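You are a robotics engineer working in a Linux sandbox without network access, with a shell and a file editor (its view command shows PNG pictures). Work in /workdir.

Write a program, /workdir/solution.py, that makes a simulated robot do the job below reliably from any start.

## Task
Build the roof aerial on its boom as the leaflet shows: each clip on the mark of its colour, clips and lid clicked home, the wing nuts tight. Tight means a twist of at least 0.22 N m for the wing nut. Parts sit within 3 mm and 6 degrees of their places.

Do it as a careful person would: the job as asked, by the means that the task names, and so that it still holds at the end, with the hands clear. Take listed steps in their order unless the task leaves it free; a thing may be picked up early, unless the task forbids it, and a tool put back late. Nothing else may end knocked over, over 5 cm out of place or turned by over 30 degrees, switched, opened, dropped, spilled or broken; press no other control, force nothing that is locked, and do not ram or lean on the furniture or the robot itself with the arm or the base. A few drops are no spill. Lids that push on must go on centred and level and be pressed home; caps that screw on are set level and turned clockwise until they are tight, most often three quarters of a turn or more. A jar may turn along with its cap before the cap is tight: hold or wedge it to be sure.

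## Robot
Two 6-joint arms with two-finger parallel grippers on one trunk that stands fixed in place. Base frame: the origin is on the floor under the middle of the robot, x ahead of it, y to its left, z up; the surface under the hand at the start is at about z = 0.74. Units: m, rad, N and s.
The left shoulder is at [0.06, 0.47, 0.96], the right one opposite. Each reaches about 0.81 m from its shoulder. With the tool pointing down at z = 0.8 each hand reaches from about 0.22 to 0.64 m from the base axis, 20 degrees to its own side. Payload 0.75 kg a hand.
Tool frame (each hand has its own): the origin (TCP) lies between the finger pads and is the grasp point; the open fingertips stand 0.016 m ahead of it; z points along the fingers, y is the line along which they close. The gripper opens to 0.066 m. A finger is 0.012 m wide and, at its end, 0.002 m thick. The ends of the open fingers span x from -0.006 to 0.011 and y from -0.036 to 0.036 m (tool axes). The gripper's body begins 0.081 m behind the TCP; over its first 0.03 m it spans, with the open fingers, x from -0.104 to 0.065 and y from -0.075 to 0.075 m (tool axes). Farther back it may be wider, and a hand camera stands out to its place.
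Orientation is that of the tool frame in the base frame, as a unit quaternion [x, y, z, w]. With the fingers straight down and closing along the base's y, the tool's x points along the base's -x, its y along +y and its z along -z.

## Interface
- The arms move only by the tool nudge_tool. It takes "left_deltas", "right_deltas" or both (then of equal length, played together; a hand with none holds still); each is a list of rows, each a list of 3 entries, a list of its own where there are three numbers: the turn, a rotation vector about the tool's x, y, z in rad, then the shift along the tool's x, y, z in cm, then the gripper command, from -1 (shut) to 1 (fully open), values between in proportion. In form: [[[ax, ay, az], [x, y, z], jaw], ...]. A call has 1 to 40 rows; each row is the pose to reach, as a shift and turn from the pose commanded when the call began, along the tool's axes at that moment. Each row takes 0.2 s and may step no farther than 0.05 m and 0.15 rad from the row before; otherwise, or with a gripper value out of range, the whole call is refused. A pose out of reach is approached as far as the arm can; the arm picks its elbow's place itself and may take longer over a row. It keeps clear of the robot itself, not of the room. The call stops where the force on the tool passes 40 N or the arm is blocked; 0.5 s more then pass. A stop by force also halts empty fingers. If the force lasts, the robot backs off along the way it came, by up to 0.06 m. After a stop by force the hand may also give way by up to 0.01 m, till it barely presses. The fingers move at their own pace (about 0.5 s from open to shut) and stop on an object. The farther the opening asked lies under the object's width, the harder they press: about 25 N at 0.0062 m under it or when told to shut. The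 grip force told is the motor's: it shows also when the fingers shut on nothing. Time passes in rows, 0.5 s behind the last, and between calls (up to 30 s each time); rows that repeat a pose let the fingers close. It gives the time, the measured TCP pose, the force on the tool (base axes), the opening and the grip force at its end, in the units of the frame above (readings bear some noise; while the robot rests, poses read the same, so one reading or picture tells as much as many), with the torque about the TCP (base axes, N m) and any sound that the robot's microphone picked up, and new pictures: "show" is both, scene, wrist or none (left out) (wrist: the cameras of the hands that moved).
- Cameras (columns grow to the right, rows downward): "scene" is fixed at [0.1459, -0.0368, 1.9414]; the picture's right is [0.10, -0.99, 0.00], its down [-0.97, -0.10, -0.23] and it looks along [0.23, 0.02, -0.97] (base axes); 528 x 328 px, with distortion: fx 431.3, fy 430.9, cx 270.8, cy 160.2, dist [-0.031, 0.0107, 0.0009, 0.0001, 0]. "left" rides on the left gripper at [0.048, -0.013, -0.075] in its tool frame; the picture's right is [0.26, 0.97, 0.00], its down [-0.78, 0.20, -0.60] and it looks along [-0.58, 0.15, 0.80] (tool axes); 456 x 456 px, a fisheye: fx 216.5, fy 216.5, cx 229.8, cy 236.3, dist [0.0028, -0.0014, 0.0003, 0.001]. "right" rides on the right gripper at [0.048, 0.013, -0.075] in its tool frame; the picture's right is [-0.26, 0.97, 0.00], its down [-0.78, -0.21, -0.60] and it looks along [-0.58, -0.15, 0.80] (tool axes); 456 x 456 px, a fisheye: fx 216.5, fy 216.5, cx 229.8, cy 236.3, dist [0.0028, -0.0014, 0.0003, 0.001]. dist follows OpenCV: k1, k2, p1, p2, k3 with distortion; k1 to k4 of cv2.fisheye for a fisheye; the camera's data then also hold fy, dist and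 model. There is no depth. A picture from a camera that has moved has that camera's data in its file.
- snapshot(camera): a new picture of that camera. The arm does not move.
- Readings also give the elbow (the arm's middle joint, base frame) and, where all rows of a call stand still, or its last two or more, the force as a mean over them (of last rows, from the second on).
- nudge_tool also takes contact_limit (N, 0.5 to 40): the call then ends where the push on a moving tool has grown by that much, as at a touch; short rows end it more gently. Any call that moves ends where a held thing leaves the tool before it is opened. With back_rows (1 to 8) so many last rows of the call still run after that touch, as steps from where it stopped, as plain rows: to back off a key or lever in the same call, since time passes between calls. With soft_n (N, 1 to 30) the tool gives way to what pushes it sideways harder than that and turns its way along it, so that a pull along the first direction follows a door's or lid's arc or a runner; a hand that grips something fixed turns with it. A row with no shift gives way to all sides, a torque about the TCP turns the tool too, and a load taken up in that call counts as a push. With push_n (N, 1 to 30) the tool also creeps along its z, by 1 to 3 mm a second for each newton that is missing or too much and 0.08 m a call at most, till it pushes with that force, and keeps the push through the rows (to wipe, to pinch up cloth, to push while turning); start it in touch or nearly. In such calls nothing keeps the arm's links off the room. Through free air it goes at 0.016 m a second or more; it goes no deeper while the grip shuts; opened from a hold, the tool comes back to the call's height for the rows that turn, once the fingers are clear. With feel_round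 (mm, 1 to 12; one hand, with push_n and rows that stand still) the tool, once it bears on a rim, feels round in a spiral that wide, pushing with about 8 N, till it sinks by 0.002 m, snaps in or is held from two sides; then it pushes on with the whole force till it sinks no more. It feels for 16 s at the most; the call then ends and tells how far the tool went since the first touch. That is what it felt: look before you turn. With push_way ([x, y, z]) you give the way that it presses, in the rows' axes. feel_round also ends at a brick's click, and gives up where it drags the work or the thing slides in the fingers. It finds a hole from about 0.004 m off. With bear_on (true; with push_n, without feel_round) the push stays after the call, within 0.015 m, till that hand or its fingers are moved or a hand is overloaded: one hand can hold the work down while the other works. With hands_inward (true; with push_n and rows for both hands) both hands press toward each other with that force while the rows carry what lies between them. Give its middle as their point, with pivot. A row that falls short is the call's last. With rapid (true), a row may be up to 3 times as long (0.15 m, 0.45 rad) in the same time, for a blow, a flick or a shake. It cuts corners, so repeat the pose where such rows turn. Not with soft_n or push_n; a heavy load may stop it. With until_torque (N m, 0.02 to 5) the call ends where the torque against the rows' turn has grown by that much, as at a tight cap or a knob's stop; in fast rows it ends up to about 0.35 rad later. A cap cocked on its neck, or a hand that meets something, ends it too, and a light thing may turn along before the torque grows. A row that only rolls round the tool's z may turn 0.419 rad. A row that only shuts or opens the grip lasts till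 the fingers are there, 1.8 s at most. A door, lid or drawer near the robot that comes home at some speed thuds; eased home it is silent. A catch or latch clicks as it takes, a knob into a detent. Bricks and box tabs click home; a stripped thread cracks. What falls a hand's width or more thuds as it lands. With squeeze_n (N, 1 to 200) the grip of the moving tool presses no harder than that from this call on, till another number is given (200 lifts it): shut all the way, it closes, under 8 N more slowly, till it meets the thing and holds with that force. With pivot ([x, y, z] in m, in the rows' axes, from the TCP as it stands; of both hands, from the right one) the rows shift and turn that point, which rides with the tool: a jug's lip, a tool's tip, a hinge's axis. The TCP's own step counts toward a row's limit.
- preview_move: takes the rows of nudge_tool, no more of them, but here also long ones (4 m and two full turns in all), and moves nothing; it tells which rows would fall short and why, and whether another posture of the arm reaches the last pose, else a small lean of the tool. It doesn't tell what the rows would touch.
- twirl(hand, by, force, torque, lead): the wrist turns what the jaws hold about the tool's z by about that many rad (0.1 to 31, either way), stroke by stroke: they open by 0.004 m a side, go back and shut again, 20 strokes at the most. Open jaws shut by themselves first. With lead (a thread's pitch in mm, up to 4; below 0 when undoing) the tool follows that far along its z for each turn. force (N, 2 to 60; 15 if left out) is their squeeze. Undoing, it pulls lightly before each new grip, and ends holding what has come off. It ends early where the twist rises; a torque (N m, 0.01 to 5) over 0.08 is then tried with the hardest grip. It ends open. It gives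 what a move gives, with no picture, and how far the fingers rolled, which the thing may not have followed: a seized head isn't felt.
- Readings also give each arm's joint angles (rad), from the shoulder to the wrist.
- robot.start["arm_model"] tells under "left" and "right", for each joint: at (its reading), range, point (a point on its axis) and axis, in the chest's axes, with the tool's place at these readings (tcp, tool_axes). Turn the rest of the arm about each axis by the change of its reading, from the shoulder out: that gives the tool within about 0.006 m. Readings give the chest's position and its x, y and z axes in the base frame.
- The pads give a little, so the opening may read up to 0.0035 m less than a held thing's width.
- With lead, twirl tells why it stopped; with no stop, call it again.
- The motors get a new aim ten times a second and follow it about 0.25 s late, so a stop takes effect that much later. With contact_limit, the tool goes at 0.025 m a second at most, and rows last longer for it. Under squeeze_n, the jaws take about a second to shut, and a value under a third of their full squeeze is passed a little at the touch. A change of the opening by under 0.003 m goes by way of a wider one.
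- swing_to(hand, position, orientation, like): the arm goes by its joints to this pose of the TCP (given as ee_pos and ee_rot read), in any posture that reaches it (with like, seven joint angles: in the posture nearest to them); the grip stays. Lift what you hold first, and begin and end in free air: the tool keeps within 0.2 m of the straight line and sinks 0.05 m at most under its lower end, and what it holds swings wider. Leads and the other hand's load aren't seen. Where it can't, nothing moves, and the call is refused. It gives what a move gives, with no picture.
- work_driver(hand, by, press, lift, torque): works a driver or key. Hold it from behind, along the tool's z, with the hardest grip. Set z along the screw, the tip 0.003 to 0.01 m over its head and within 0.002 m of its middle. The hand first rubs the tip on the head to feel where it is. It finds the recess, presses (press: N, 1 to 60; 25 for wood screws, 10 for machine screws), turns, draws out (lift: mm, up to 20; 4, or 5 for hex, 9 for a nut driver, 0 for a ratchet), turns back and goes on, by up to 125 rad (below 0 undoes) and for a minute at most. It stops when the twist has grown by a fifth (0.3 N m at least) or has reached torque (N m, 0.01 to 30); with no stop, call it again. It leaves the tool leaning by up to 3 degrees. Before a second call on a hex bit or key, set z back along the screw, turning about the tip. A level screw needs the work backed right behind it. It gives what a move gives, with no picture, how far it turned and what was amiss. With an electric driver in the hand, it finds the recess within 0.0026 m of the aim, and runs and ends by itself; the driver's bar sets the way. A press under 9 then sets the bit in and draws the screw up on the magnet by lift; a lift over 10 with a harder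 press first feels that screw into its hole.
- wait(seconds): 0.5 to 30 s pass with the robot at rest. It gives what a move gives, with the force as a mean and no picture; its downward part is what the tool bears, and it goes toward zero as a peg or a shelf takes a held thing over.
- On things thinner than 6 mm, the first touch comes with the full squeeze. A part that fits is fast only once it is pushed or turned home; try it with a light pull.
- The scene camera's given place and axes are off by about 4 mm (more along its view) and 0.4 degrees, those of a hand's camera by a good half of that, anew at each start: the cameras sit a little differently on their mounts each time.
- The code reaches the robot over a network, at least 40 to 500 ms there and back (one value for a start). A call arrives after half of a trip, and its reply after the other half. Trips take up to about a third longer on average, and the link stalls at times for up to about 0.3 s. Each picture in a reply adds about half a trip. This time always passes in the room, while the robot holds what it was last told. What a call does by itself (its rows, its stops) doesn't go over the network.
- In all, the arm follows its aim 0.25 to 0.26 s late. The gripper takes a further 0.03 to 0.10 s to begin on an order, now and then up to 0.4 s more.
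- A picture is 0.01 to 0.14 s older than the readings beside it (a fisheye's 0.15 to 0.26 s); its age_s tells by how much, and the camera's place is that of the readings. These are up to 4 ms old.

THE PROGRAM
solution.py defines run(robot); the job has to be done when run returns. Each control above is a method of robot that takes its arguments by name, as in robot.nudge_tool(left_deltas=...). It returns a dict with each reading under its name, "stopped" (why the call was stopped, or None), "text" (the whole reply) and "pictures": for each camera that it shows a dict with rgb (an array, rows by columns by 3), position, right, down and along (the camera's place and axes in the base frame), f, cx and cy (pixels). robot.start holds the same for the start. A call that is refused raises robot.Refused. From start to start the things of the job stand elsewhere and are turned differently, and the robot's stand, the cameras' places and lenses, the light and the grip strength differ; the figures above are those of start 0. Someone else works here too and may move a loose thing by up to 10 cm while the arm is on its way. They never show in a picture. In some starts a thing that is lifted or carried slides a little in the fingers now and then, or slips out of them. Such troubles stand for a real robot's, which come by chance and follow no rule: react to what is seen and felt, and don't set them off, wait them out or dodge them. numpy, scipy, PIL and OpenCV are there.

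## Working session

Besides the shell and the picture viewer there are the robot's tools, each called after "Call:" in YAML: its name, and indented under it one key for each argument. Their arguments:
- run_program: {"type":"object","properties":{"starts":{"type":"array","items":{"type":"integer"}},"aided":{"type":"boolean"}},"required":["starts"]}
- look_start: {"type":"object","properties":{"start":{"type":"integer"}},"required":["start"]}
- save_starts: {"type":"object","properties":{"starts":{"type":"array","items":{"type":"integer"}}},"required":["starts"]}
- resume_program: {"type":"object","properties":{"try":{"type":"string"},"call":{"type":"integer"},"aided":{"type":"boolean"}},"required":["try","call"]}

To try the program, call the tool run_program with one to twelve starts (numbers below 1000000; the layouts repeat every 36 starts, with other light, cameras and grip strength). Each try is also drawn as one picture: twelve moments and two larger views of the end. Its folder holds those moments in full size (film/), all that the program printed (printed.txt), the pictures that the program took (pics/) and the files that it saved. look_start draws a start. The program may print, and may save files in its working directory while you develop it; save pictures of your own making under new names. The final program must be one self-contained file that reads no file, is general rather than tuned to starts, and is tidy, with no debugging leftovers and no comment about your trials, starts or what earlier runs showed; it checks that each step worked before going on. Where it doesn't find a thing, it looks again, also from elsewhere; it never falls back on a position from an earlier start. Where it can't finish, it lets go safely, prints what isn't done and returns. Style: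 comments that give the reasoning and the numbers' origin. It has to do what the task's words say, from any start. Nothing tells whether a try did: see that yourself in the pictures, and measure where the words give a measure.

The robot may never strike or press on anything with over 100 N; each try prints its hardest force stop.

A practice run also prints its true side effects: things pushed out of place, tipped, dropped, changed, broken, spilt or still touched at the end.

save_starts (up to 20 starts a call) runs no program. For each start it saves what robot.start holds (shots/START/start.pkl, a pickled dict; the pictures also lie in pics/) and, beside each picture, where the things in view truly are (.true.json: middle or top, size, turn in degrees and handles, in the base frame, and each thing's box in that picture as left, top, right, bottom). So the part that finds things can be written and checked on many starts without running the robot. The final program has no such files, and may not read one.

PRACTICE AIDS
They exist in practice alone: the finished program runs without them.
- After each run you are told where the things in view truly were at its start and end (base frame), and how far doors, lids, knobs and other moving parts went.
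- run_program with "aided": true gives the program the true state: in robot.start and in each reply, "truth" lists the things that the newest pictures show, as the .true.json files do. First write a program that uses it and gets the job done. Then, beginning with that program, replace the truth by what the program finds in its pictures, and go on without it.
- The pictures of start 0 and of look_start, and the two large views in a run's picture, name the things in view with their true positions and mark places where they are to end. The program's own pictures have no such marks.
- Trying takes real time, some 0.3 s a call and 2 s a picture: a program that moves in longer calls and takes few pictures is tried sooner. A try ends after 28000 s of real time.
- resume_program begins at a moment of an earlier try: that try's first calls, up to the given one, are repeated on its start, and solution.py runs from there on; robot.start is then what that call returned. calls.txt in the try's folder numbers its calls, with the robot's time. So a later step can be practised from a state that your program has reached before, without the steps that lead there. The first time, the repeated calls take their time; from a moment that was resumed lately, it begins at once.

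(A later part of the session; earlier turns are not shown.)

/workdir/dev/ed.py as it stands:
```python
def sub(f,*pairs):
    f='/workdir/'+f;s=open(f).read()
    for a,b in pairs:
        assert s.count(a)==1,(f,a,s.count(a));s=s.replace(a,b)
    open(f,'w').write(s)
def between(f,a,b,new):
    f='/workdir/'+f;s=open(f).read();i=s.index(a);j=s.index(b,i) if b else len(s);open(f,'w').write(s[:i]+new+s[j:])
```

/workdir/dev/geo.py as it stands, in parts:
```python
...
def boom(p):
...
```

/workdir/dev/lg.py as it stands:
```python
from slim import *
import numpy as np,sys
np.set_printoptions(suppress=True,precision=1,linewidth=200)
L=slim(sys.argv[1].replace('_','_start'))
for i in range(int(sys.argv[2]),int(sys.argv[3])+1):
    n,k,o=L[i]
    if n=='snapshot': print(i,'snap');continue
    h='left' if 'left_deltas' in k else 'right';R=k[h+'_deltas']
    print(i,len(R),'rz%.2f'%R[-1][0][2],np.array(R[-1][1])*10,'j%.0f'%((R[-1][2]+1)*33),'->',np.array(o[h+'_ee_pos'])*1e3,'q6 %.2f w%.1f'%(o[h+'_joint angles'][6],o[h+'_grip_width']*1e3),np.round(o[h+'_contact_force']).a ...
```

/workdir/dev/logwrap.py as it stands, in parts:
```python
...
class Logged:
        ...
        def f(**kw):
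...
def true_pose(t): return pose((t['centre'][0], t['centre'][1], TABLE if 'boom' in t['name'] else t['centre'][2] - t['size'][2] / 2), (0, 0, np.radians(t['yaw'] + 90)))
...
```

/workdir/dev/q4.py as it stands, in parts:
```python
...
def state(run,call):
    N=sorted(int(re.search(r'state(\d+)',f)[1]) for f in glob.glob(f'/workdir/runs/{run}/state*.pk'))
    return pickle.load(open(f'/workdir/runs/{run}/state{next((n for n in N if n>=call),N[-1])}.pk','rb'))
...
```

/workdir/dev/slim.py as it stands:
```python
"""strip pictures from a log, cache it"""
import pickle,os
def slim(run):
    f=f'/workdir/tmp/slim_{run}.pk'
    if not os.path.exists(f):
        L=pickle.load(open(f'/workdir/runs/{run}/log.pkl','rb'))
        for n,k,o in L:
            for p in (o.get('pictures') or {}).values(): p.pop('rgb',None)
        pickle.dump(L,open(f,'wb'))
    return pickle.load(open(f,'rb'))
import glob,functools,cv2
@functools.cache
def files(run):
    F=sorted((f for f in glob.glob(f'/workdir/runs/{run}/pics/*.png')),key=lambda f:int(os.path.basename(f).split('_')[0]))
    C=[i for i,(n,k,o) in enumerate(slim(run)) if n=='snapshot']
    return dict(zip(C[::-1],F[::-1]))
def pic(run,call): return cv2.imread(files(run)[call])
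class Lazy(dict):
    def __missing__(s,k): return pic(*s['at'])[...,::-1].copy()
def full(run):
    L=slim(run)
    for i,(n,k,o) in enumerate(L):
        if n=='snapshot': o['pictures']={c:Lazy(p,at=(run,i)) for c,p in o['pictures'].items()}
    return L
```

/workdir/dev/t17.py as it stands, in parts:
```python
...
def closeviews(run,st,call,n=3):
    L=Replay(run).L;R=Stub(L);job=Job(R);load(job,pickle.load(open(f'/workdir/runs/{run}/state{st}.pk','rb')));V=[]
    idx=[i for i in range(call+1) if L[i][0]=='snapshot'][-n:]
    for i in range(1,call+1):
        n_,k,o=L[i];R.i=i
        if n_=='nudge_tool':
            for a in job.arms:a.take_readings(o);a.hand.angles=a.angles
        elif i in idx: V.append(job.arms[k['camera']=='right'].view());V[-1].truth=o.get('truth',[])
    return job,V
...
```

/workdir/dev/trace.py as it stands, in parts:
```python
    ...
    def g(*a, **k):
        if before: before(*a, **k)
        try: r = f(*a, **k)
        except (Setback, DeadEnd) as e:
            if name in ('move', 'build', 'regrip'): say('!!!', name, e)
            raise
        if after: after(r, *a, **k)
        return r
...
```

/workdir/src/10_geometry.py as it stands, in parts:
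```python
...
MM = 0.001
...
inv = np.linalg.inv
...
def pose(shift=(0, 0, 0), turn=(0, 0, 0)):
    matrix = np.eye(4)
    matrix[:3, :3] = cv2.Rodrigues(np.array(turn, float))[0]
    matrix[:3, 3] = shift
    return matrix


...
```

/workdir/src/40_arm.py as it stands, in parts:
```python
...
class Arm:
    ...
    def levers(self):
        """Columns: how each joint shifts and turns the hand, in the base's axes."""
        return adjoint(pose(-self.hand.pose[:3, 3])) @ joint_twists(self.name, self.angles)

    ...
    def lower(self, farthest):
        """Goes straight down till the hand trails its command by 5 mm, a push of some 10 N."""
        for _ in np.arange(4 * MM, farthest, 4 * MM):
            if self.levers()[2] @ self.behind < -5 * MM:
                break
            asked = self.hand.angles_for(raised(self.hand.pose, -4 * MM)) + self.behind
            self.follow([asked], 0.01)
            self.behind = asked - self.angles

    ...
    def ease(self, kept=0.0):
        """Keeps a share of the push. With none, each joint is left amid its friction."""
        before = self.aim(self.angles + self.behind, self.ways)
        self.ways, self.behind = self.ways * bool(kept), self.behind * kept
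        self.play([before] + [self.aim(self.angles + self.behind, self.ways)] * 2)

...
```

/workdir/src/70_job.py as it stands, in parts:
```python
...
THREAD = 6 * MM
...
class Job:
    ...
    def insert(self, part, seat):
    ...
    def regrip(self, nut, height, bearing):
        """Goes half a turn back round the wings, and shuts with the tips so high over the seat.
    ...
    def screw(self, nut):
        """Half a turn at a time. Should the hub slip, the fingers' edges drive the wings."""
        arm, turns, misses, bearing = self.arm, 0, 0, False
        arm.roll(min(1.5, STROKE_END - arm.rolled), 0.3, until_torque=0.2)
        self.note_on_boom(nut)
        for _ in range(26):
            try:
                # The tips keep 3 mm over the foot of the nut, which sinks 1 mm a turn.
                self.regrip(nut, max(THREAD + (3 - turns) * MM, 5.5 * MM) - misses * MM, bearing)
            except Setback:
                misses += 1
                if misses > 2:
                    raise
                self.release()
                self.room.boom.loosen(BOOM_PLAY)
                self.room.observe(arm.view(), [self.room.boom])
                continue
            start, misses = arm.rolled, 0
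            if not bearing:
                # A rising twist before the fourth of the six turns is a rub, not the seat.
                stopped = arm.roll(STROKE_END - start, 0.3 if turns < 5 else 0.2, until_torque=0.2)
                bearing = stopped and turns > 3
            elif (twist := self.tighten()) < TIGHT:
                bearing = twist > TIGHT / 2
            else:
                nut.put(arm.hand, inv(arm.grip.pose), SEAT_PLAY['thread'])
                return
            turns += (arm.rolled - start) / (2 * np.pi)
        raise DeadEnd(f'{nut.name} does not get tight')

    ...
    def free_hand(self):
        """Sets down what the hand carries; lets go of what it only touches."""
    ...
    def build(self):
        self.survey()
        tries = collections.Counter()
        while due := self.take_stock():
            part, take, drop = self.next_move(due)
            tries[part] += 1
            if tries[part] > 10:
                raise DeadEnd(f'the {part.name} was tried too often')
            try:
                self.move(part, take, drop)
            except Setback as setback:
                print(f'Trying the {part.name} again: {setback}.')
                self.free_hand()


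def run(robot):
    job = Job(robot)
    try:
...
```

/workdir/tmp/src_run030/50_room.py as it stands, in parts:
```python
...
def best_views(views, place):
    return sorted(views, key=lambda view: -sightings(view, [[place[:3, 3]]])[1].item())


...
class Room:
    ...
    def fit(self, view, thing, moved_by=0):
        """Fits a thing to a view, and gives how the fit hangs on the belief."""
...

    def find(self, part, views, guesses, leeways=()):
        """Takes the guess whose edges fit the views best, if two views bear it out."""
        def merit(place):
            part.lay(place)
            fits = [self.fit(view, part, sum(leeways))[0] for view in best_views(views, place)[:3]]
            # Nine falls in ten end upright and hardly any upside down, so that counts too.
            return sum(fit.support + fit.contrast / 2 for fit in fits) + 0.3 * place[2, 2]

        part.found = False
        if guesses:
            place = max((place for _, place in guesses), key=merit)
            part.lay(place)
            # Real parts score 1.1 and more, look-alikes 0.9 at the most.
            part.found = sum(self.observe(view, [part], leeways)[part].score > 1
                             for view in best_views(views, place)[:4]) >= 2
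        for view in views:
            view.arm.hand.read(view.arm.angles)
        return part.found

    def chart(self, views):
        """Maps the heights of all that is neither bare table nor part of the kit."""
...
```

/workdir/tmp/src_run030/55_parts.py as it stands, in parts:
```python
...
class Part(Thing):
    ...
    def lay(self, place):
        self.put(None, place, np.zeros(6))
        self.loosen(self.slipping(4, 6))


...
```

```bash
cd /workdir/dev && (python3 t17.py 024_51:251:white 024_52:53:red 024_57:78:red 024_57:524:saddle 024_57:555:saddle 025_40:227:purple 025_40:267:purple "025_40:668:wing nut 1" "025_40:707:wing nut 1" 025_48:187:blue > ../tmp/f1.txt 2>&1 &) ; python3 t17.py 025_48:641:strap 025_53:231:purple "025_54:446:wing nut 3" 025_54:500:lid 025_54:524:lid "027_49:48:wing nut 3" 030_66:51:yellow 030_78:251:lid 030_78:462:strap 030_86:383:lid  030_86:691:reflector 030_86:743:reflector > ../tmp/f2.txt 2>&1; sleep 10; cat > t18.py <<'E'
import re
C=[]
for l in open('../tmp/f1.txt').readlines()+open('../tmp/f2.txt').readlines():
    if l[0]=='0': C.append((l.split('[')[0],l.split()[-1],[]))
    elif l.startswith('  tilt'): w=l.split();C[-1][2].append((int(w[1]),float(w[2]),float(w[-1])))
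    else: print(l[:100])
for n,t,G in C:
    print(n,t,' '.join('%d:%.2f/%.2f'%g for g in sorted(G,key=lambda g:-g[2])[:5]))
E
python3 t18.py
```

```text
Traceback (most recent call last):

  File "/workdir/dev/t17.py", line 14, in <module>

    run,call,name=a.split(':');call=int(call);job,V=closeviews(run.replace('_','_start'),call,call);
                                                    ~~~~~~~~~~^^^^^^^^^^^^^^^^^^^^^^^^^^^^^^^^^^^^^

  File "/workdir/dev/t17.py", line 4, in closeviews

    L=Replay(run).L;R=Stub(L);job=Job(R);load(job,pickle.load(open(f'/workdir/runs/{run}/state{st}.p
      ~~~~~~^^^^^

  File "/workdir/dev/rp.py", line 9, in __init__

    def __init__(s,run): s.L=full(run);s.start=s.L[0][2];s.i=0

                             ~~~~^^^^^

  File "/workdir/dev/slim.py", line 21, in full

    L=slim(run)

  File "/workdir/dev/slim.py", line 6, in slim

    L=pickle.load(open(f'/workdir/runs/{run}/log.pkl','rb'))

                  ~~~~^^^^^^^^^^^^^^^^^^^^^^^^^^^^^^^^^^^^^

FileNotFoundError: [Errno 2] No such file or directory: '/workdir/runs/024_start57/log.pkl'

024_51:251:white  0 0:0.86/3.47 0:0.49/3.47 90:0.77/2.38 180:0.80/2.14 90:0.46/2.04
024_52:53:red  0 0:0.73/3.43 0:0.20/3.31 180:0.69/2.33 180:0.19/2.00 90:0.20/1.87
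025_48:641:strap  0 0:0.81/3.90 0:0.51/3.14 90:0.19/0.67 90:0.28/0.45 180:0.78/0.00
025_53:231:purple  0 0:0.79/3.54 0:0.21/3.41 180:0.69/2.56 180:0.21/2.44 90:0.64/2.31
025_54:446:wing nut 3  0 0:0.66/3.72 50:0.55/2.54 180:0.59/2.43 90:0.36/1.65 0:0.22/1.59
025_54:500:lid  0 0:0.45/3.29 0:0.79/3.21 180:0.84/3.12 180:0.24/3.09 155:0.85/2.96
025_54:524:lid  0 0:0.41/3.31 0:0.78/3.17 180:0.84/3.09 180:0.24/3.08 155:0.85/2.75
027_49:48:wing nut 3  0 0:0.72/3.13 180:0.65/2.12 50:0.64/2.02 115:0.45/1.38 90:0.44/1.30
030_66:51:yellow  0 0:0.77/3.46 0:0.20/3.42 90:0.50/2.27 180:0.51/2.21 180:0.19/2.20
030_78:251:lid  0 0:0.28/3.38 0:0.87/3.31 180:0.22/3.30 180:0.82/3.09 145:0.83/2.81
030_78:462:strap  0 0:0.76/3.78 0:0.51/1.80 90:0.16/0.77 90:0.23/0.48 180:0.72/0.00
030_86:383:lid  0 0:0.88/3.50 180:0.84/3.21 180:0.23/3.18 155:0.85/2.86 145:0.84/2.85
030_86:691:reflector  179 180:0.55/3.16 180:0.21/3.15 0:0.39/2.95 0:0.40/2.68 90:0.20/2.46
030_86:743:reflector  180 180:0.77/3.31 180:0.32/3.28 0:0.57/2.95 0:0.58/2.78 90:0.26/2.27
```

```bash
cd /workdir/dev && cat > t19.py <<'E'
from t17 import *
np.set_printoptions(precision=2,linewidth=250)
for a in sys.argv[1:]:
    run=a.replace('_','_start');st=min(int(f.split('state')[1][:-3]) for f in glob.glob(f'/workdir/runs/{run}/state*.pk'))
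    L=slim(run);last=[i for i in range(st+1) if L[i][0]=='snapshot'][15]
    job,V=closeviews(run,st,last,16);room=job.room;part=next(p for p in room.parts if p.name=='reflector')
    t=next(t for v in V for t in v.truth if 'refl' in t['name']);b=next(t for v in V for t in v.truth if 'boom' in t['name'])
    P=part.pose;true=(inv(P)@room.boom.pose@inv(true_pose(b))@true_pose(t))[0,3];W=best_views(V,P)[:4];R=[]
    X=np.arange(-12,13)*.01
    for x in X:
        part.lay(P@pose((x,0,0)));F=[room.fit(v,part)[0] for v in W]
        R.append((sum(f.support+f.contrast/2 for f in F[:3]),sum(f.score for f in F),sum((f.score-.8)*len(f.outline.points) for f in F if f.support)/100))
    R=np.array(R);print(a,'true %.0f'%(true*1e3),X[R.argmax(0)]*1e3);print((R[:,0]*100).astype(int),flush=True)
E
(python3 t19.py 030_86 030_66 030_72 030_75 030_78 030_79 030_81 > ../tmp/f1.txt 2>&1 &); python3 t19.py 027_49 027_56 027_58 027_60 027_64 027_69 025_53 > ../tmp/f2.txt 2>&1; sleep 8; cat ../tmp/f1.txt ../tmp/f2.txt
```

```text
030_86 true 83 [80. 80. 80.]
[242 256 278 293 291 273 268 267 263 269 275 275 275 281 298 310 316 329 339 364 372 364 366 307 310]
030_66 true -1 [-20. -20.   0.]
[154 162 290 303 312 318 333 340 349 361 401 396 397 395 341 328 318 308 304 299 295 280 265 270 262]
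030_72 true 0 [-10. -10. -10.]
[314 321 321 330 337 339 347 349 353 356 385 405 405 405 370 347 339 332 318 311 303 294 286 279 269]
030_75 true 0 [10. 10. 10.]
[268 279 284 290 294 315 320 330 336 355 369 391 388 391 356 319 310 306 300 296 289 291 291 284 284]
030_78 true -1 [10.  0. 10.]
[192 199 200 206 328 331 341 350 350 357 352 372 377 379 346 311 309 291 289 287 274 266 261 250 250]
030_79 true 1 [ 10. -10. -10.]
[198 204 330 337 349 350 349 341 340 342 346 379 377 382 372 334 324 312 300 301 293 287 284 275 265]
030_81 true -0 [10. 10. 10.]
[309 307 304 292 290 297 291 290 292 303 315 347 361 361 316 302 296 289 285 280 272 267 256 248 234]
027_49 true 0 [0. 0. 0.]
[282 276 284 285 291 299 306 310 324 331 342 376 378 377 353 322 310 307 303 296 285 282 263 257 254]
027_56 true -1 [10. 10. 10.]
[204 209 217 347 352 359 362 366 358 353 373 393 391 395 340 329 322 316 311 303 295 290 287 274 269]
027_58 true -0 [-10. -10.   0.]
[301 315 308 312 313 327 330 334 342 340 384 397 397 397 354 348 335 329 318 307 293 288 282 274 261]
027_60 true 2 [-10.   0. -10.]
[169 300 308 313 317 307 310 320 326 337 390 397 394 391 371 328 315 305 298 291 281 270 263 260 250]
027_64 true 0 [-10.  10.  10.]
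[278 281 281 279 289 289 295 304 328 333 362 377 376 375 338 341 343 332 321 314 305 298 182 176 169]
027_69 true -1 [10.  0.  0.]
[266 276 284 292 297 301 304 311 318 330 337 391 392 392 359 335 321 312 304 299 298 288 284 269 261]
025_53 true -1 [-10. -10. -10.]
[178 179 180 185 186 305 311 314 320 331 339 396 392 394 348 315 318 308 300 283 263 249 240 228 217]
```

```bash
cd /workdir && python3 - <<'E'
import sys; sys.path.insert(0,'dev')
from ed import *
between('src/50_room.py',"    def find(self, part","            # Real parts score",'''    def find(self, part, views, guesses, leeways=()):
        """Takes the guess that fits the views best, if two views bear it out."""
        def merit(place, nearest):
            part.lay(place)
            fits = [self.fit(view, part, sum(leeways))[0] for view in nearest[:3]]
            # Nine falls in ten end upright and hardly any upside down, so that counts too.
            return sum(fit.support + fit.contrast / 2 for fit in fits) + 0.2 * place[2, 2]

        part.found = False
        if guesses:
            merits = [3 * score + merit(place, best_views(views, place)) for score, place in guesses]
            _, place = guesses[np.argmax(merits)]
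            nearest = best_views(views, place)[:4]
            if part.name == 'reflector':
                # Where it mirrors something dark its paint misleads, so edges must find its ends.
                places = [place @ pose((x, 0, 0)) for x in np.arange(-0.14, 0.15, 0.01)]
                merits = np.convolve([merit(place, nearest) for place in places], (1, 2, 3, 2, 1))
                place = places[merits[2:-2].argmax()]
            part.lay(place)
''')
sub('src/50_room.py',("""                             for view in best_views(views, place)[:4]) >= 2""","""                             for view in nearest) >= 2"""),
("""            merits = [3 * score + merit(place, best_views(views, place)) for score, place in guesses]
""","""            merits = [3 * look + merit(place, best_views(views, place)) for look, place in guesses]
"""))
sub('src/70_job.py',("""                print(f'Trying the {part.name} again: {setback}.')
                self.free_hand()
""","""                print(f'Trying the {part.name} again: {setback}.')
                # If it came to grief in the fingers, it may have been seen wrongly.
                misjudged = self.arm.held
                self.free_hand()
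                part.found &= not misjudged
"""))
E
dev/mk.sh trace; cd dev; python3 t1.py 030_start86 & python3 t1.py 030_start66; wait
```

```text
030_start86 114s [-9.5  7.8  0.9] [('orange director', np.True_, array([ 7. ,  0.2, -0.4])), ('green director', np.True_, array([ 6.7, -2.1,  0. ])), ('saddle', np.True_, array([-3.8, -7. , -0.1])), ('reflector', np.True_, array([-6.3, -1.8, -0.8]))]
030_start66 118s [-6.  -1.3  0.1] []
```

```bash
cd /workdir && python3 dev/s2.py 027 030; for r in 66 72 75 78 79 81 86; do grep -E "press False" runs/030_start$r/trace.txt | head -4 | cut -c1-100 | sed "s/^/$r /"; done; grep -c BADLOOK runs/030*/trace.txt; grep -h " tight" runs/030*/trace.txt | cut -c1-80
```

```text
director  94 / 108 err mean [ 0.3 -0. ] sd [0.5 0.4] radial err 0.2 true radial ok -0.2±0.6 miss [-0.8 -0.7 -0.7 -0.7  0.   0.   0.   0.   0.   0.   0.   0.6  0.7  0.7]
dipole    12 / 16 err mean [0.1 0.3] sd [0.5 0.5] radial err -0.1 true radial ok -0.1±0.5 miss [-0.1  0.   0.8  1.4]
lid       14 / 14 err mean [0.6 0.2] sd [0.4 0.6] radial err 0.4 true radial ok -0.3±0.4 miss []
saddle    13 / 26 err mean [ 2.3 -0.5] sd [3.3 1. ] radial err 2.3 true radial ok 0.2±1.4 miss [-7.2 -7.2 -7.2 -7.2 -7.2 -6.8 -5.9 -5.9 -3.7 -1.3  0.   1.4  1.4]
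reflector 11 / 27 err mean [-7.7  0.6] sd [22.2  0.7] radial err -6.7 true radial ok 0.5±0.5 miss [-0.3  0.   0.   0.6  0.8  0.8  1.4  1.4  1.4  1.4  1.4  1.4 10.8 10.8 70.1 70.9]
strap     13 / 14 err mean [-0.2  0.8] sd [0.5 0.4] radial err -0.5 true radial ok 0.4±0.5 miss [0.]
nut       38 / 45 err mean [0.1 0.6] sd [0.6 0.6] radial err -0.2 true radial ok 0.1±0.8 miss [0.3 0.3 0.6 0.9 1.1 1.4 2.2]
72 200   press False click False Fz [16.2, 15.3, 15.0, 20.5, 10.0] [3.3 3.8 0.4]
72 501   press False click False Fz [0.8, 0.8, 0.6, 1.1, -0.5] [ 0.7 15.   0.4]
79 794   press False click False Fz [0.8, 11.2, 13.5, 9.5, 6.0] [2.6 8.2 3.4]
86 499   press False click False Fz [-0.2, 0.6, 0.6, 1.8, -1.1] [ 0.4 16.7  0.5]
86 556   press False click False Fz [0.5, 3.3, 7.9, 5.9, 6.9] [ 1.8 11.7  0.7]
86 571   press False click False Fz [0.6, 7.2, 9.2, 9.9, 7.4] [ 1.5 11.9  1.5]
86 593   press False click False Fz [0.3, 6.6, 5.9, 8.7, 5.3] [ 2.2 11.8  0.6]
runs/030_start66/trace.txt:2
runs/030_start72/trace.txt:0
runs/030_start75/trace.txt:2
runs/030_start78/trace.txt:2
runs/030_start79/trace.txt:1
runs/030_start81/trace.txt:0
runs/030_start86/trace.txt:1
798   tight [0.02, 0.08, 0.14, 0.23, 0.39, 0.47, 0.57, 0.14]
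949   tight [0.02, 0.16, 0.25, 0.39, 0.48, 0.5, 0.6, 0.23]
1075   tight [0.07, 0.16, 0.21, 0.34, 0.49, 0.51, 0.63, 0.33]
711   tight [0.01, 0.04, -0.21, 0.12, 0.46, 0.52, 0.59, 0.3]
1071   tight [0.02, 0.02, 0.0, -0.06, 0.28, 0.3, 0.62, 0.23]
1236   tight [-0.06, -0.18, 0.12, 0.32, 0.45, 0.5, 0.6, 0.29]
663   tight [0.0, -0.02, -0.17, 0.14, 0.42, 0.5, 0.57, 0.2]
850   tight [-0.06, -0.03, -0.03, -0.02, 0.2, 0.04, 0.59, 0.05]
1005   tight [0.02, -0.05, -0.14, 0.16, 0.46, 0.51, 0.58, 0.28]
661   tight [0.02, 0.3, -0.15, 0.2, 0.29, 0.5, 0.85, 0.46]
799   tight [0.01, 0.04, 0.11, 0.28, 0.38, 0.46, 0.53, 0.07]
939   tight [0.01, 0.0, 0.02, 0.45, -0.01, 0.3, 0.93, 0.47]
599   tight [0.03, 0.13, 0.28, 0.41, 0.5, 0.51, 0.61, 0.23]
763   tight [0.02, 0.04, 0.07, -0.24, 0.08, 0.33, 0.53, 0.14]
943   tight [-0.03, 0.01, 0.24, -0.15, 0.18, 0.33, 0.67, 0.28]
625   tight [-0.01, 0.05, -0.31, 0.11, 0.39, 0.52, 0.54, 0.23]
769   tight [0.03, -0.17, 0.26, 0.43, 0.45, 0.47, 0.55, 0.3]
897   tight [0.0, -0.29, 0.17, 0.39, 0.48, 0.5, 0.58, 0.16]
```

```bash
cd /workdir && python3 dev/lg.py 030_72 493 500; python3 dev/lg.py 030_86 492 498; grep -H BADLOOK runs/030*/trace.txt | cut -c10-150
```

```text
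493 3 rz0.00 [ -3.9  -3.2 -22.1] j0 -> [486.2 182.7 827.1] q6 0.59 w25.7 [ 0  0 -3] [-0.07, -0.09, 0.07]  
494 2 rz0.00 [-0.6 -0.6 -3.2] j0 -> [487.  182.3 829.9] q6 0.59 w25.7 [ 3 -2 -3] [0.01, 0.07, 0.02]  
495 snap
496 3 rz-0.00 [ 3.6  3.8 22.6] j0 -> [489.3 180.7 830. ] q6 0.59 w25.7 [1 0 1] [0.08, 0.06, 0.01]  
497 2 rz-0.00 [-0.1  0.2  4. ] j0 -> [489.1 180.8 828. ] q6 0.59 w25.7 [0 0 1] [0.07, 0.06, 0.03]  
498 34 rz0.00 [ 3.4  1.5 -0. ] j0 -> [485.9 182.7 825.5] q6 0.58 w25.7 [1 0 1] [0.09, 0.11, -0.01]  
499 3 rz-0.00 [-0.5 -0.1  4. ] j0 -> [486.9 182.1 823.8] q6 0.58 w25.7 [0 0 1] [0.04, 0.09, 0.08]  
500 2 rz0.00 [-2.2 -1.  -4.4] j0 -> [487.1 182.1 823.6] q6 0.58 w25.7 [-3  2  0] [-0.05, -0.1, 0.0]  
492 3 rz-0.00 [ 2.5 -3.5 23.5] j0 -> [534.8 230.2 837.2] q6 -1.05 w31.1 [2 0 0] [0.07, 0.1, -0.04]  
493 2 rz-0.00 [0.1 0.  4. ] j0 -> [535.  230.  834.4] q6 -1.05 w31.1 [1 0 1] [0.07, 0.11, -0.04]  
494 34 rz0.00 [ 1. -2. -0.] j0 -> [531.8 231.  830.2] q6 -1.05 w31.1 [-2  0  0] [0.0, 0.01, -0.04]  
495 3 rz-0.00 [-0.2  0.5  4. ] j0 -> [531.8 231.  829.8] q6 -1.05 w31.1 [-3  2  1] [0.01, 0.07, -0.03]  
496 2 rz-0.00 [0.1 0.  4. ] j0 -> [532.8 231.  825.9] q6 -1.05 w31.1 [1 0 1] [0.08, 0.12, -0.02]  
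497 2 rz-0.00 [0.1 0.  4. ] j0 -> [533.5 230.8 822.6] q6 -1.05 w31.1 [3 0 2] [0.07, 0.08, -0.09]  
498 2 rz0.00 [-1.2  0.8 -3.8] j0 -> [533.4 230.9 822.2] q6 -1.05 w31.1 [-6  3 -1] [-0.08, -0.12, -0.04]  
start66/trace.txt:38   BADLOOK free w15.6 boom 0.00 part 0.28 0.11 true [ 151. -242.   13.] -88.0/0 err [71.5 -2.6  0.4] -3/0 
start66/trace.txt:803   BADLOOK free w21.6 boom 0.93 part 0.69 0.08 true [  0. 122.  68.] -97.0/0 err [ 0.   0.  -0.1] -53/0 off [0. 0. 0.]
start75/trace.txt:668   BADLOOK free w22.2 boom 0.90 part 0.82 0.10 true [  0. 122.  68.] -69.0/0 err [-0.  -0.  -0.1] 9/0 off [0. 0. 0.]
start75/trace.txt:855   BADLOOK free w35.5 boom 0.97 part 0.44 0.19 true [  0. 180.  78.] 80.0/0 err [ 0.  -0.  -0.1] -80/0 off [0. 0. 0.]
start78/trace.txt:228   BADLOOK free w16.7 boom 0.00 part 0.47 0.29 true [-138.  -92.   12.] 105.0/0 err [-0.5 -0.4  0.6] 0/0 
start78/trace.txt:666   BADLOOK free w22.0 boom 0.97 part 0.57 0.07 true [  0. 122.  68.] 64.0/0 err [ 0.   0.  -0.1] -64/0 off [0. 0. 0.]
start79/trace.txt:948   BADLOOK free w22.0 boom 0.00 part 0.49 0.27 true [  0. 265.  78.] -112.0/0 err [ 0.  -1.  -0.1] -68/0 off [0. 0. 0.]
start86/trace.txt:358   BADLOOK free w48.0 boom 0.92 part 0.33 0.14 true [-82.  68.  12.] -106.0/0 err [ 6.1 25.7  0.7] 4/0 
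```

```bash
cd /workdir && python3 - <<'E'
import sys; sys.path.insert(0,'dev')
from ed import *
sub('src/40_arm.py',("""            if self.levers()[2] @ self.behind < -5 * MM:
""","""            # Sticking joints trail that far too, but then the force reads under 4 N.
            if -self.levers()[2] @ self.behind > (5 if self.force[2] > 4 else 10) * MM:
"""))
sub('src/70_job.py',("""                if misses > 2:
                    raise
""","""                # A nut that has never turned is taken to have fallen off its stud.
                if misses > 2 and not turns:
                    raise
"""),
("""                self.regrip(nut, max(THREAD + (3 - turns) * MM, 5.5 * MM) - misses * MM, bearing)
""","""                height = max(THREAD + (3 - turns) * MM, 5.5 * MM) - min(misses, 2) * MM
                self.regrip(nut, height, bearing)
"""))
E
awk 'length>100{print FILENAME": "FNR": "length}' src/*.py; dev/mk.sh trace; rm -rf tmp/src_run031; cp -r src tmp/src_run031
```

```text
(no output)
```

Call:
run_program:
  starts: [86,91,93,95,97,98,99]
  aided: true

```text
start 86: the program ran to its end; ended at 1401 s after 881 calls; force stops 0; side effects: none; picture: runs/031_start86/film.png
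truly, at the start (base frame, m): flat reflector middle [0.71, 0.301, 0.75], turned -92.0 degrees; mast saddle middle [0.384, 0.526, 0.748], turned 101.0 degrees; mast strap middle [0.584, 0.474, 0.747], turned 168.0 degrees; red director middle [0.607, -0.376, 0.753], turned -2.0 degrees; orange director middle [0.519, -0.389, 0.753], turned 22.0 degrees; yellow director middle [0.422, -0.17, 0.753], turned -35.0 degrees; green director middle [0.44, -0.407, 0.753], turned -7.0 degrees; blue director middle [0.661, -0.363, 0.753], turned 5.0 degrees; purple director middle [0.62, -0.044, 0.753], turned -158.0 degrees; white director middle [0.634, -0.194, 0.753], turned -148.0 degrees; folded dipole middle [0.528, 0.393, 0.758], turned -92.0 degrees; dipole lid middle [0.453, 0.078, 0.752], turned -106.0 degrees; wing nut middle [0.442, 0.327, 0.751], turned 160.0 degrees; wing nut middle [0.425, -0.031, 0.751], turned -43.0 degrees; wing nut middle [0.486, 0.463, 0.751], turned -27.0 degrees; aerial boom middle [0.535, 0.01, 0.792], turned -90.0 degrees
truly, at the end (base frame, m): flat reflector middle [0.535, 0.132, 0.786], turned -90.0 degrees; mast saddle middle [0.536, 0.232, 0.796], turned 90.0 degrees; mast strap middle [0.536, 0.232, 0.811], turned 90.0 degrees; red director middle [0.535, 0.01, 0.79], turned -90.0 degrees; orange director middle [0.535, -0.034, 0.79], turned 90.0 degrees; yellow director middle [0.535, -0.078, 0.79], turned -89.0 degrees; green director middle [0.535, -0.122, 0.79], turned -90.0 degrees; blue director middle [0.535, -0.166, 0.79], turned 91.0 degrees; purple director middle [0.535, -0.21, 0.79], turned 90.0 degrees; white director middle [0.535, -0.254, 0.79], turned -90.0 degrees; folded dipole middle [0.535, 0.07, 0.794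], turned 90.0 degrees; dipole lid middle [0.535, 0.07, 0.819], turned -90.0 degrees; wing nut middle [0.442, 0.327, 0.751], turned 160.0 degrees; wing nut middle [0.577, 0.137, 0.748], turned 37.0 degrees; wing nut middle [0.535, 0.132, 0.808], turned -92.0 degrees; address label middle [0.499, 0.645, 0.815], turned -90.0 degrees
Trying the white director again: it is not where it was.
Trying the wing nut 1 again: it has slid in the fingers.
Trying the wing nut 2 again: the fingers missed its hub.
Trying the wing nut 2 again: it slipped out of the fingers.
Trying the wing nut 2 again: it slipped out of the fingers.
Trying the wing nut 2 again: it slipped out of the fingers.
Trying the wing nut 2 again: it slipped out of the fingers.
Trying the wing nut 2 again: it slipped out of the fingers.
Trying the wing nut 2 again: it slipped out of the fingers.
Trying the wing nut 2 again: it slipped out of the fingers.
Trying the wing nut 2 again: it slipped out of the fingers.
Stopped: the wing nut 2 was tried too often. Not fitted: wing nut 2, wing nut 3.
calls 882 pics 153 cpu 325 wall 2037 MB 587

start 91: the program ran to its end; ended at 1695 s after 948 calls; force stops 0; side effects: none; picture: runs/031_start91/film.png
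truly, at the start (base frame, m): flat reflector middle [0.406, 0.344, 0.75], turned -89.0 degrees; mast saddle middle [0.341, 0.533, 0.748], turned -156.0 degrees; mast strap middle [0.541, 0.494, 0.747], turned 1.0 degrees; red director middle [0.524, -0.303, 0.753], turned 6.0 degrees; orange director middle [0.351, -0.228, 0.753], turned -80.0 degrees; yellow director middle [0.732, -0.43, 0.753], turned -173.0 degrees; green director middle [0.47, -0.516, 0.753], turned 33.0 degrees; blue director middle [0.607, -0.35, 0.753], turned -26.0 degrees; purple director middle [0.387, -0.424, 0.753], turned -8.0 degrees; white director middle [0.306, -0.396, 0.753], turned -4.0 degrees; folded dipole middle [0.471, 0.404, 0.758], turned -91.0 degrees; dipole lid middle [0.304, 0.107, 0.752], turned 89.0 degrees; wing nut middle [0.55, -0.045, 0.751], turned -118.0 degrees; wing nut middle [0.344, 0.461, 0.751], turned 152.0 degrees; wing nut middle [0.322, 0.178, 0.751], turned -105.0 degrees; aerial boom middle [0.435, 0.01, 0.792], turned -90.0 degrees
truly, at the end (base frame, m): flat reflector middle [0.435, 0.132, 0.786], turned -90.0 degrees; mast saddle middle [0.435, 0.232, 0.796], turned 90.0 degrees; mast strap middle [0.435, 0.232, 0.811], turned -90.0 degrees; red director middle [0.435, 0.01, 0.79], turned 90.0 degrees; orange director middle [0.435, -0.034, 0.79], turned -90.0 degrees; yellow director middle [0.435, -0.078, 0.79], turned 90.0 degrees; green director middle [0.435, -0.122, 0.79], turned 90.0 degrees; blue director middle [0.435, -0.166, 0.79], turned -90.0 degrees; purple director middle [0.435, -0.21, 0.79], turned -90.0 degrees; white director middle [0.435, -0.254, 0.79], turned -90.0 degrees; folded dipole middle [0.435, 0.07, 0.794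], turned -90.0 degrees; dipole lid middle [0.435, 0.07, 0.819], turned 90.0 degrees; wing nut middle [0.435, 0.274, 0.818], turned -38.0 degrees; wing nut middle [0.435, 0.19, 0.818], turned 83.0 degrees; wing nut middle [0.435, 0.132, 0.808], turned -99.0 degrees; label feeder middle [0.436, 0.645, 0.777], turned -90.0 degrees
calls 949 pics 120 cpu 260 wall 2243 MB 571

start 93: the program ran to its end; ended at 1479 s after 936 calls; force stops 0; side effects: none; picture: runs/031_start93/film.png
truly, at the start (base frame, m): flat reflector middle [0.487, 0.417, 0.75], turned -89.0 degrees; mast saddle middle [0.468, 0.581, 0.748], turned -161.0 degrees; mast strap middle [0.617, 0.585, 0.747], turned -112.0 degrees; red director middle [0.357, -0.18, 0.753], turned 17.0 degrees; orange director middle [0.472, -0.39, 0.753], turned 174.0 degrees; yellow director middle [0.581, -0.219, 0.753], turned -154.0 degrees; green director middle [0.405, -0.425, 0.753], turned -172.0 degrees; blue director middle [0.597, -0.422, 0.753], turned 156.0 degrees; purple director middle [0.438, -0.211, 0.753], turned 7.0 degrees; white director middle [0.709, -0.273, 0.753], turned 5.0 degrees; folded dipole middle [0.521, 0.476, 0.758], turned -89.0 degrees; dipole lid middle [0.607, -0.027, 0.752], turned 6.0 degrees; wing nut middle [0.317, 0.12, 0.751], turned 91.0 degrees; wing nut middle [0.315, 0.066, 0.751], turned -104.0 degrees; wing nut middle [0.416, 0.354, 0.751], turned -52.0 degrees; aerial boom middle [0.485, 0.06, 0.792], turned -90.0 degrees
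truly, at the end (base frame, m): flat reflector middle [0.485, 0.182, 0.786], turned -90.0 degrees; mast saddle middle [0.484, 0.283, 0.796], turned 90.0 degrees; mast strap middle [0.484, 0.283, 0.811], turned 90.0 degrees; red director middle [0.485, 0.06, 0.79], turned 90.0 degrees; orange director middle [0.485, 0.016, 0.79], turned 90.0 degrees; yellow director middle [0.485, -0.028, 0.79], turned 90.0 degrees; green director middle [0.485, -0.072, 0.79], turned 90.0 degrees; blue director middle [0.485, -0.116, 0.79], turned 90.0 degrees; purple director middle [0.485, -0.16, 0.79], turned -90.0 degrees; white director middle [0.485, -0.204, 0.79], turned -90.0 degrees; folded dipole middle [0.485, 0.12, 0.794], turned -90.0 degrees; dipole lid middle [0.485, 0.12, 0.819], turned 90.0 degrees; wing nut middle [0.485, 0.182, 0.808], turned 141.0 degrees; wing nut middle [0.485, 0.24, 0.818], turned -95.0 degrees; wing nut middle [0.485, 0.324, 0.818], turned -69.0 degrees; address label middle [0.449, 0.695, 0.815], turned -90.0 degrees
Trying the lid again: it has moved.
calls 937 pics 118 cpu 248 wall 2020 MB 563

start 95: the program ran to its end; ended at 2133 s after 1267 calls; force stops 0; side effects: none; picture: runs/031_start95/film.png
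truly, at the start (base frame, m): flat reflector middle [0.47, 0.4, 0.75], turned -89.0 degrees; mast saddle middle [0.588, 0.349, 0.748], turned -177.0 degrees; mast strap middle [0.581, 0.535, 0.747], turned 180.0 degrees; red director middle [0.411, -0.394, 0.753], turned 173.0 degrees; orange director middle [0.377, -0.101, 0.753], turned -154.0 degrees; yellow director middle [0.691, -0.265, 0.753], turned -10.0 degrees; green director middle [0.333, -0.336, 0.753], turned 153.0 degrees; blue director middle [0.577, -0.07, 0.753], turned 27.0 degrees; purple director middle [0.591, -0.291, 0.753], turned 131.0 degrees; white director middle [0.525, -0.475, 0.753], turned 51.0 degrees; folded dipole middle [0.485, 0.455, 0.758], turned -90.0 degrees; dipole lid middle [0.579, 0.114, 0.752], turned -31.0 degrees; wing nut middle [0.364, 0.116, 0.751], turned 88.0 degrees; wing nut middle [0.469, 0.499, 0.751], turned -2.0 degrees; wing nut middle [0.756, 0.319, 0.751], turned -76.0 degrees; address label middle [0.449, 0.695, 0.815], turned -90.0 degrees
truly, at the end (base frame, m): flat reflector middle [0.484, 0.183, 0.786], turned -90.0 degrees; mast saddle middle [0.485, 0.283, 0.796], turned 90.0 degrees; mast strap middle [0.485, 0.283, 0.811], turned 90.0 degrees; red director middle [0.485, 0.06, 0.79], turned -90.0 degrees; orange director middle [0.485, 0.016, 0.79], turned -89.0 degrees; yellow director middle [0.485, -0.028, 0.79], turned 90.0 degrees; green director middle [0.485, -0.072, 0.79], turned -90.0 degrees; blue director middle [0.485, -0.116, 0.79], turned -90.0 degrees; purple director middle [0.485, -0.16, 0.79], turned 91.0 degrees; white director middle [0.485, -0.204, 0.79], turned 91.0 degrees; folded dipole middle [0.485, 0.12,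 0.794], turned -90.0 degrees; dipole lid middle [0.485, 0.12, 0.819], turned -90.0 degrees; wing nut middle [0.485, 0.24, 0.818], turned 85.0 degrees; wing nut middle [0.485, 0.182, 0.808], turned -99.0 degrees; wing nut middle [0.485, 0.324, 0.818], turned -70.0 degrees; address label middle [0.449, 0.695, 0.815], turned -90.0 degrees
Trying the dipole again: it slipped out of the fingers.
Trying the saddle again: it slipped out of the fingers.
calls 1268 pics 189 cpu 362 wall 2539 MB 665

start 97: the program ran to its end; ended at 1860 s after 1119 calls; force stops 0; side effects: none; picture: runs/031_start97/film.png
truly, at the start (base frame, m): flat reflector middle [0.498, 0.395, 0.75], turned -87.0 degrees; mast saddle middle [0.417, 0.561, 0.748], turned 24.0 degrees; mast strap middle [0.557, 0.551, 0.747], turned -173.0 degrees; red director middle [0.323, -0.294, 0.753], turned -165.0 degrees; orange director middle [0.444, -0.053, 0.753], turned 175.0 degrees; yellow director middle [0.577, -0.254, 0.753], turned -165.0 degrees; green director middle [0.397, -0.284, 0.753], turned -179.0 degrees; blue director middle [0.69, -0.395, 0.753], turned 166.0 degrees; purple director middle [0.432, -0.336, 0.753], turned -2.0 degrees; white director middle [0.501, -0.36, 0.753], turned 164.0 degrees; folded dipole middle [0.47, 0.46, 0.758], turned -91.0 degrees; dipole lid middle [0.367, 0.223, 0.752], turned 90.0 degrees; wing nut middle [0.336, 0.293, 0.751], turned 160.0 degrees; wing nut middle [0.547, -0.021, 0.751], turned -100.0 degrees; wing nut middle [0.427, 0.286, 0.751], turned -54.0 degrees; aerial boom middle [0.485, 0.06, 0.792], turned -90.0 degrees
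truly, at the end (base frame, m): flat reflector middle [0.485, 0.182, 0.786], turned -90.0 degrees; mast saddle middle [0.485, 0.281, 0.796], turned -90.0 degrees; mast strap middle [0.484, 0.282, 0.811], turned 90.0 degrees; red director middle [0.485, 0.06, 0.79], turned -90.0 degrees; orange director middle [0.485, 0.016, 0.79], turned 90.0 degrees; yellow director middle [0.485, -0.028, 0.79], turned 89.0 degrees; green director middle [0.485, -0.072, 0.79], turned -90.0 degrees; blue director middle [0.485, -0.116, 0.79], turned 90.0 degrees; purple director middle [0.485, -0.16, 0.79], turned -89.0 degrees; white director middle [0.485, -0.204, 0.79], turned 90.0 degrees; folded dipole middle [0.485, 0.12, 0.794], turned -90.0 degrees; dipole lid middle [0.485, 0.12, 0.819], turned 90.0 degrees; wing nut middle [0.485, 0.24, 0.818], turned 147.0 degrees; wing nut middle [0.485, 0.324, 0.818], turned -65.0 degrees; wing nut middle [0.485, 0.182, 0.808], turned 147.0 degrees; address label middle [0.449, 0.695, 0.815], turned -90.0 degrees
Trying the wing nut 3 again: it has slid in the fingers.
calls 1120 pics 135 cpu 307 wall 2280 MB 615

start 98: the program ran to its end; ended at 2105 s after 1026 calls; force stops 0; side effects: none; picture: runs/031_start98/film.png
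truly, at the start (base frame, m): flat reflector middle [0.557, 0.484, 0.75], turned -2.0 degrees; mast saddle middle [0.319, 0.173, 0.748], turned -35.0 degrees; mast strap middle [0.389, 0.45, 0.747], turned 79.0 degrees; red director middle [0.361, -0.213, 0.753], turned 176.0 degrees; orange director middle [0.482, -0.504, 0.753], turned 144.0 degrees; yellow director middle [0.561, -0.327, 0.753], turned -81.0 degrees; green director middle [0.309, -0.211, 0.753], turned 178.0 degrees; blue director middle [0.69, -0.495, 0.753], turned -53.0 degrees; purple director middle [0.286, -0.452, 0.753], turned -4.0 degrees; white director middle [0.518, -0.148, 0.753], turned 63.0 degrees; folded dipole middle [0.401, 0.336, 0.758], turned -89.0 degrees; dipole lid middle [0.312, -0.045, 0.752], turned 104.0 degrees; wing nut middle [0.556, 0.011, 0.751], turned 89.0 degrees; wing nut middle [0.503, 0.005, 0.751], turned 166.0 degrees; wing nut middle [0.533, 0.132, 0.751], turned -128.0 degrees; aerial boom middle [0.435, -0.04, 0.792], turned -90.0 degrees
truly, at the end (base frame, m): flat reflector middle [0.435, 0.082, 0.786], turned -90.0 degrees; mast saddle middle [0.435, 0.182, 0.796], turned -90.0 degrees; mast strap middle [0.435, 0.182, 0.811], turned -90.0 degrees; red director middle [0.435, -0.04, 0.79], turned 90.0 degrees; orange director middle [0.435, -0.084, 0.79], turned 90.0 degrees; yellow director middle [0.435, -0.128, 0.79], turned -90.0 degrees; green director middle [0.435, -0.172, 0.79], turned 90.0 degrees; blue director middle [0.435, -0.216, 0.79], turned -89.0 degrees; purple director middle [0.435, -0.26, 0.79], turned 90.0 degrees; white director middle [0.435, -0.304, 0.79], turned -89.0 degrees; folded dipole middle [0.435, 0.02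, 0.794], turned -90.0 degrees; dipole lid middle [0.435, 0.02, 0.819], turned 90.0 degrees; wing nut middle [0.435, 0.14, 0.818], turned 86.0 degrees; wing nut middle [0.435, 0.224, 0.818], turned -97.0 degrees; wing nut middle [0.435, 0.082, 0.808], turned -94.0 degrees; address label middle [0.399, 0.595, 0.815], turned -90.0 degrees
truly, parts that move: brown mailer right inner wall turns from 90 (shut) to 0 (open) degrees: 0 at the start, 0 to 0 on the way, 0 at the end; brown mailer right wall top turns from 90 (shut) to 0 (open) degrees: 0 at the start, 0 to 0 on the way, 0 at the end
Trying the white director again: it slipped out of the fingers.
calls 1027 pics 126 cpu 261 wall 2371 MB 584

start 99: the program ran to its end; ended at 1910 s after 1183 calls; force stops 0; side effects: none; picture: runs/031_start99/film.png
truly, at the start (base frame, m): flat reflector middle [0.513, 0.4, 0.75], turned -91.0 degrees; mast saddle middle [0.572, 0.581, 0.748], turned -10.0 degrees; mast strap middle [0.614, 0.525, 0.747], turned -3.0 degrees; red director middle [0.522, -0.378, 0.753], turned 2.0 degrees; orange director middle [0.409, -0.062, 0.753], turned 37.0 degrees; yellow director middle [0.571, -0.126, 0.753], turned 10.0 degrees; green director middle [0.387, -0.267, 0.753], turned 6.0 degrees; blue director middle [0.689, -0.247, 0.753], turned 16.0 degrees; purple director middle [0.761, -0.454, 0.753], turned 135.0 degrees; white director middle [0.463, -0.332, 0.753], turned 6.0 degrees; folded dipole middle [0.535, 0.455, 0.758], turned -90.0 degrees; dipole lid middle [0.471, 0.549, 0.752], turned -177.0 degrees; wing nut middle [0.624, 0.242, 0.751], turned -38.0 degrees; wing nut middle [0.615, 0.072, 0.751], turned 124.0 degrees; wing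 nut middle [0.456, 0.145, 0.751], turned -27.0 degrees; address label middle [0.499, 0.695, 0.815], turned -90.0 degrees
truly, at the end (base frame, m): flat reflector middle [0.534, 0.182, 0.786], turned -90.0 degrees; mast saddle middle [0.535, 0.283, 0.796], turned -90.0 degrees; mast strap middle [0.535, 0.283, 0.811], turned -90.0 degrees; red director middle [0.535, 0.06, 0.79], turned 90.0 degrees; orange director middle [0.535, 0.016, 0.79], turned 90.0 degrees; yellow director middle [0.535, -0.028, 0.79], turned -90.0 degrees; green director middle [0.535, -0.072, 0.79], turned -90.0 degrees; blue director middle [0.535, -0.116, 0.79], turned -90.0 degrees; purple director middle [0.535, -0.16, 0.79], turned 90.0 degrees; white director middle [0.535, -0.204, 0.79], turned -91.0 degrees; folded dipole middle [0.535, 0.12, 0.794], turned -90.0 degrees; dipole lid middle [0.535, 0.12, 0.819], turned 90.0 degrees; wing nut middle [0.535, 0.24, 0.818], turned -38.0 degrees; wing nut middle [0.535, 0.324, 0.818], turned 111.0 degrees; wing nut middle [0.535, 0.182, 0.808], turned -35.0 degrees; address label middle [0.499, 0.695, 0.815], turned -90.0 degrees
Trying the reflector again: it does not go home.
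calls 1184 pics 164 cpu 393 wall 2497 MB 589
```

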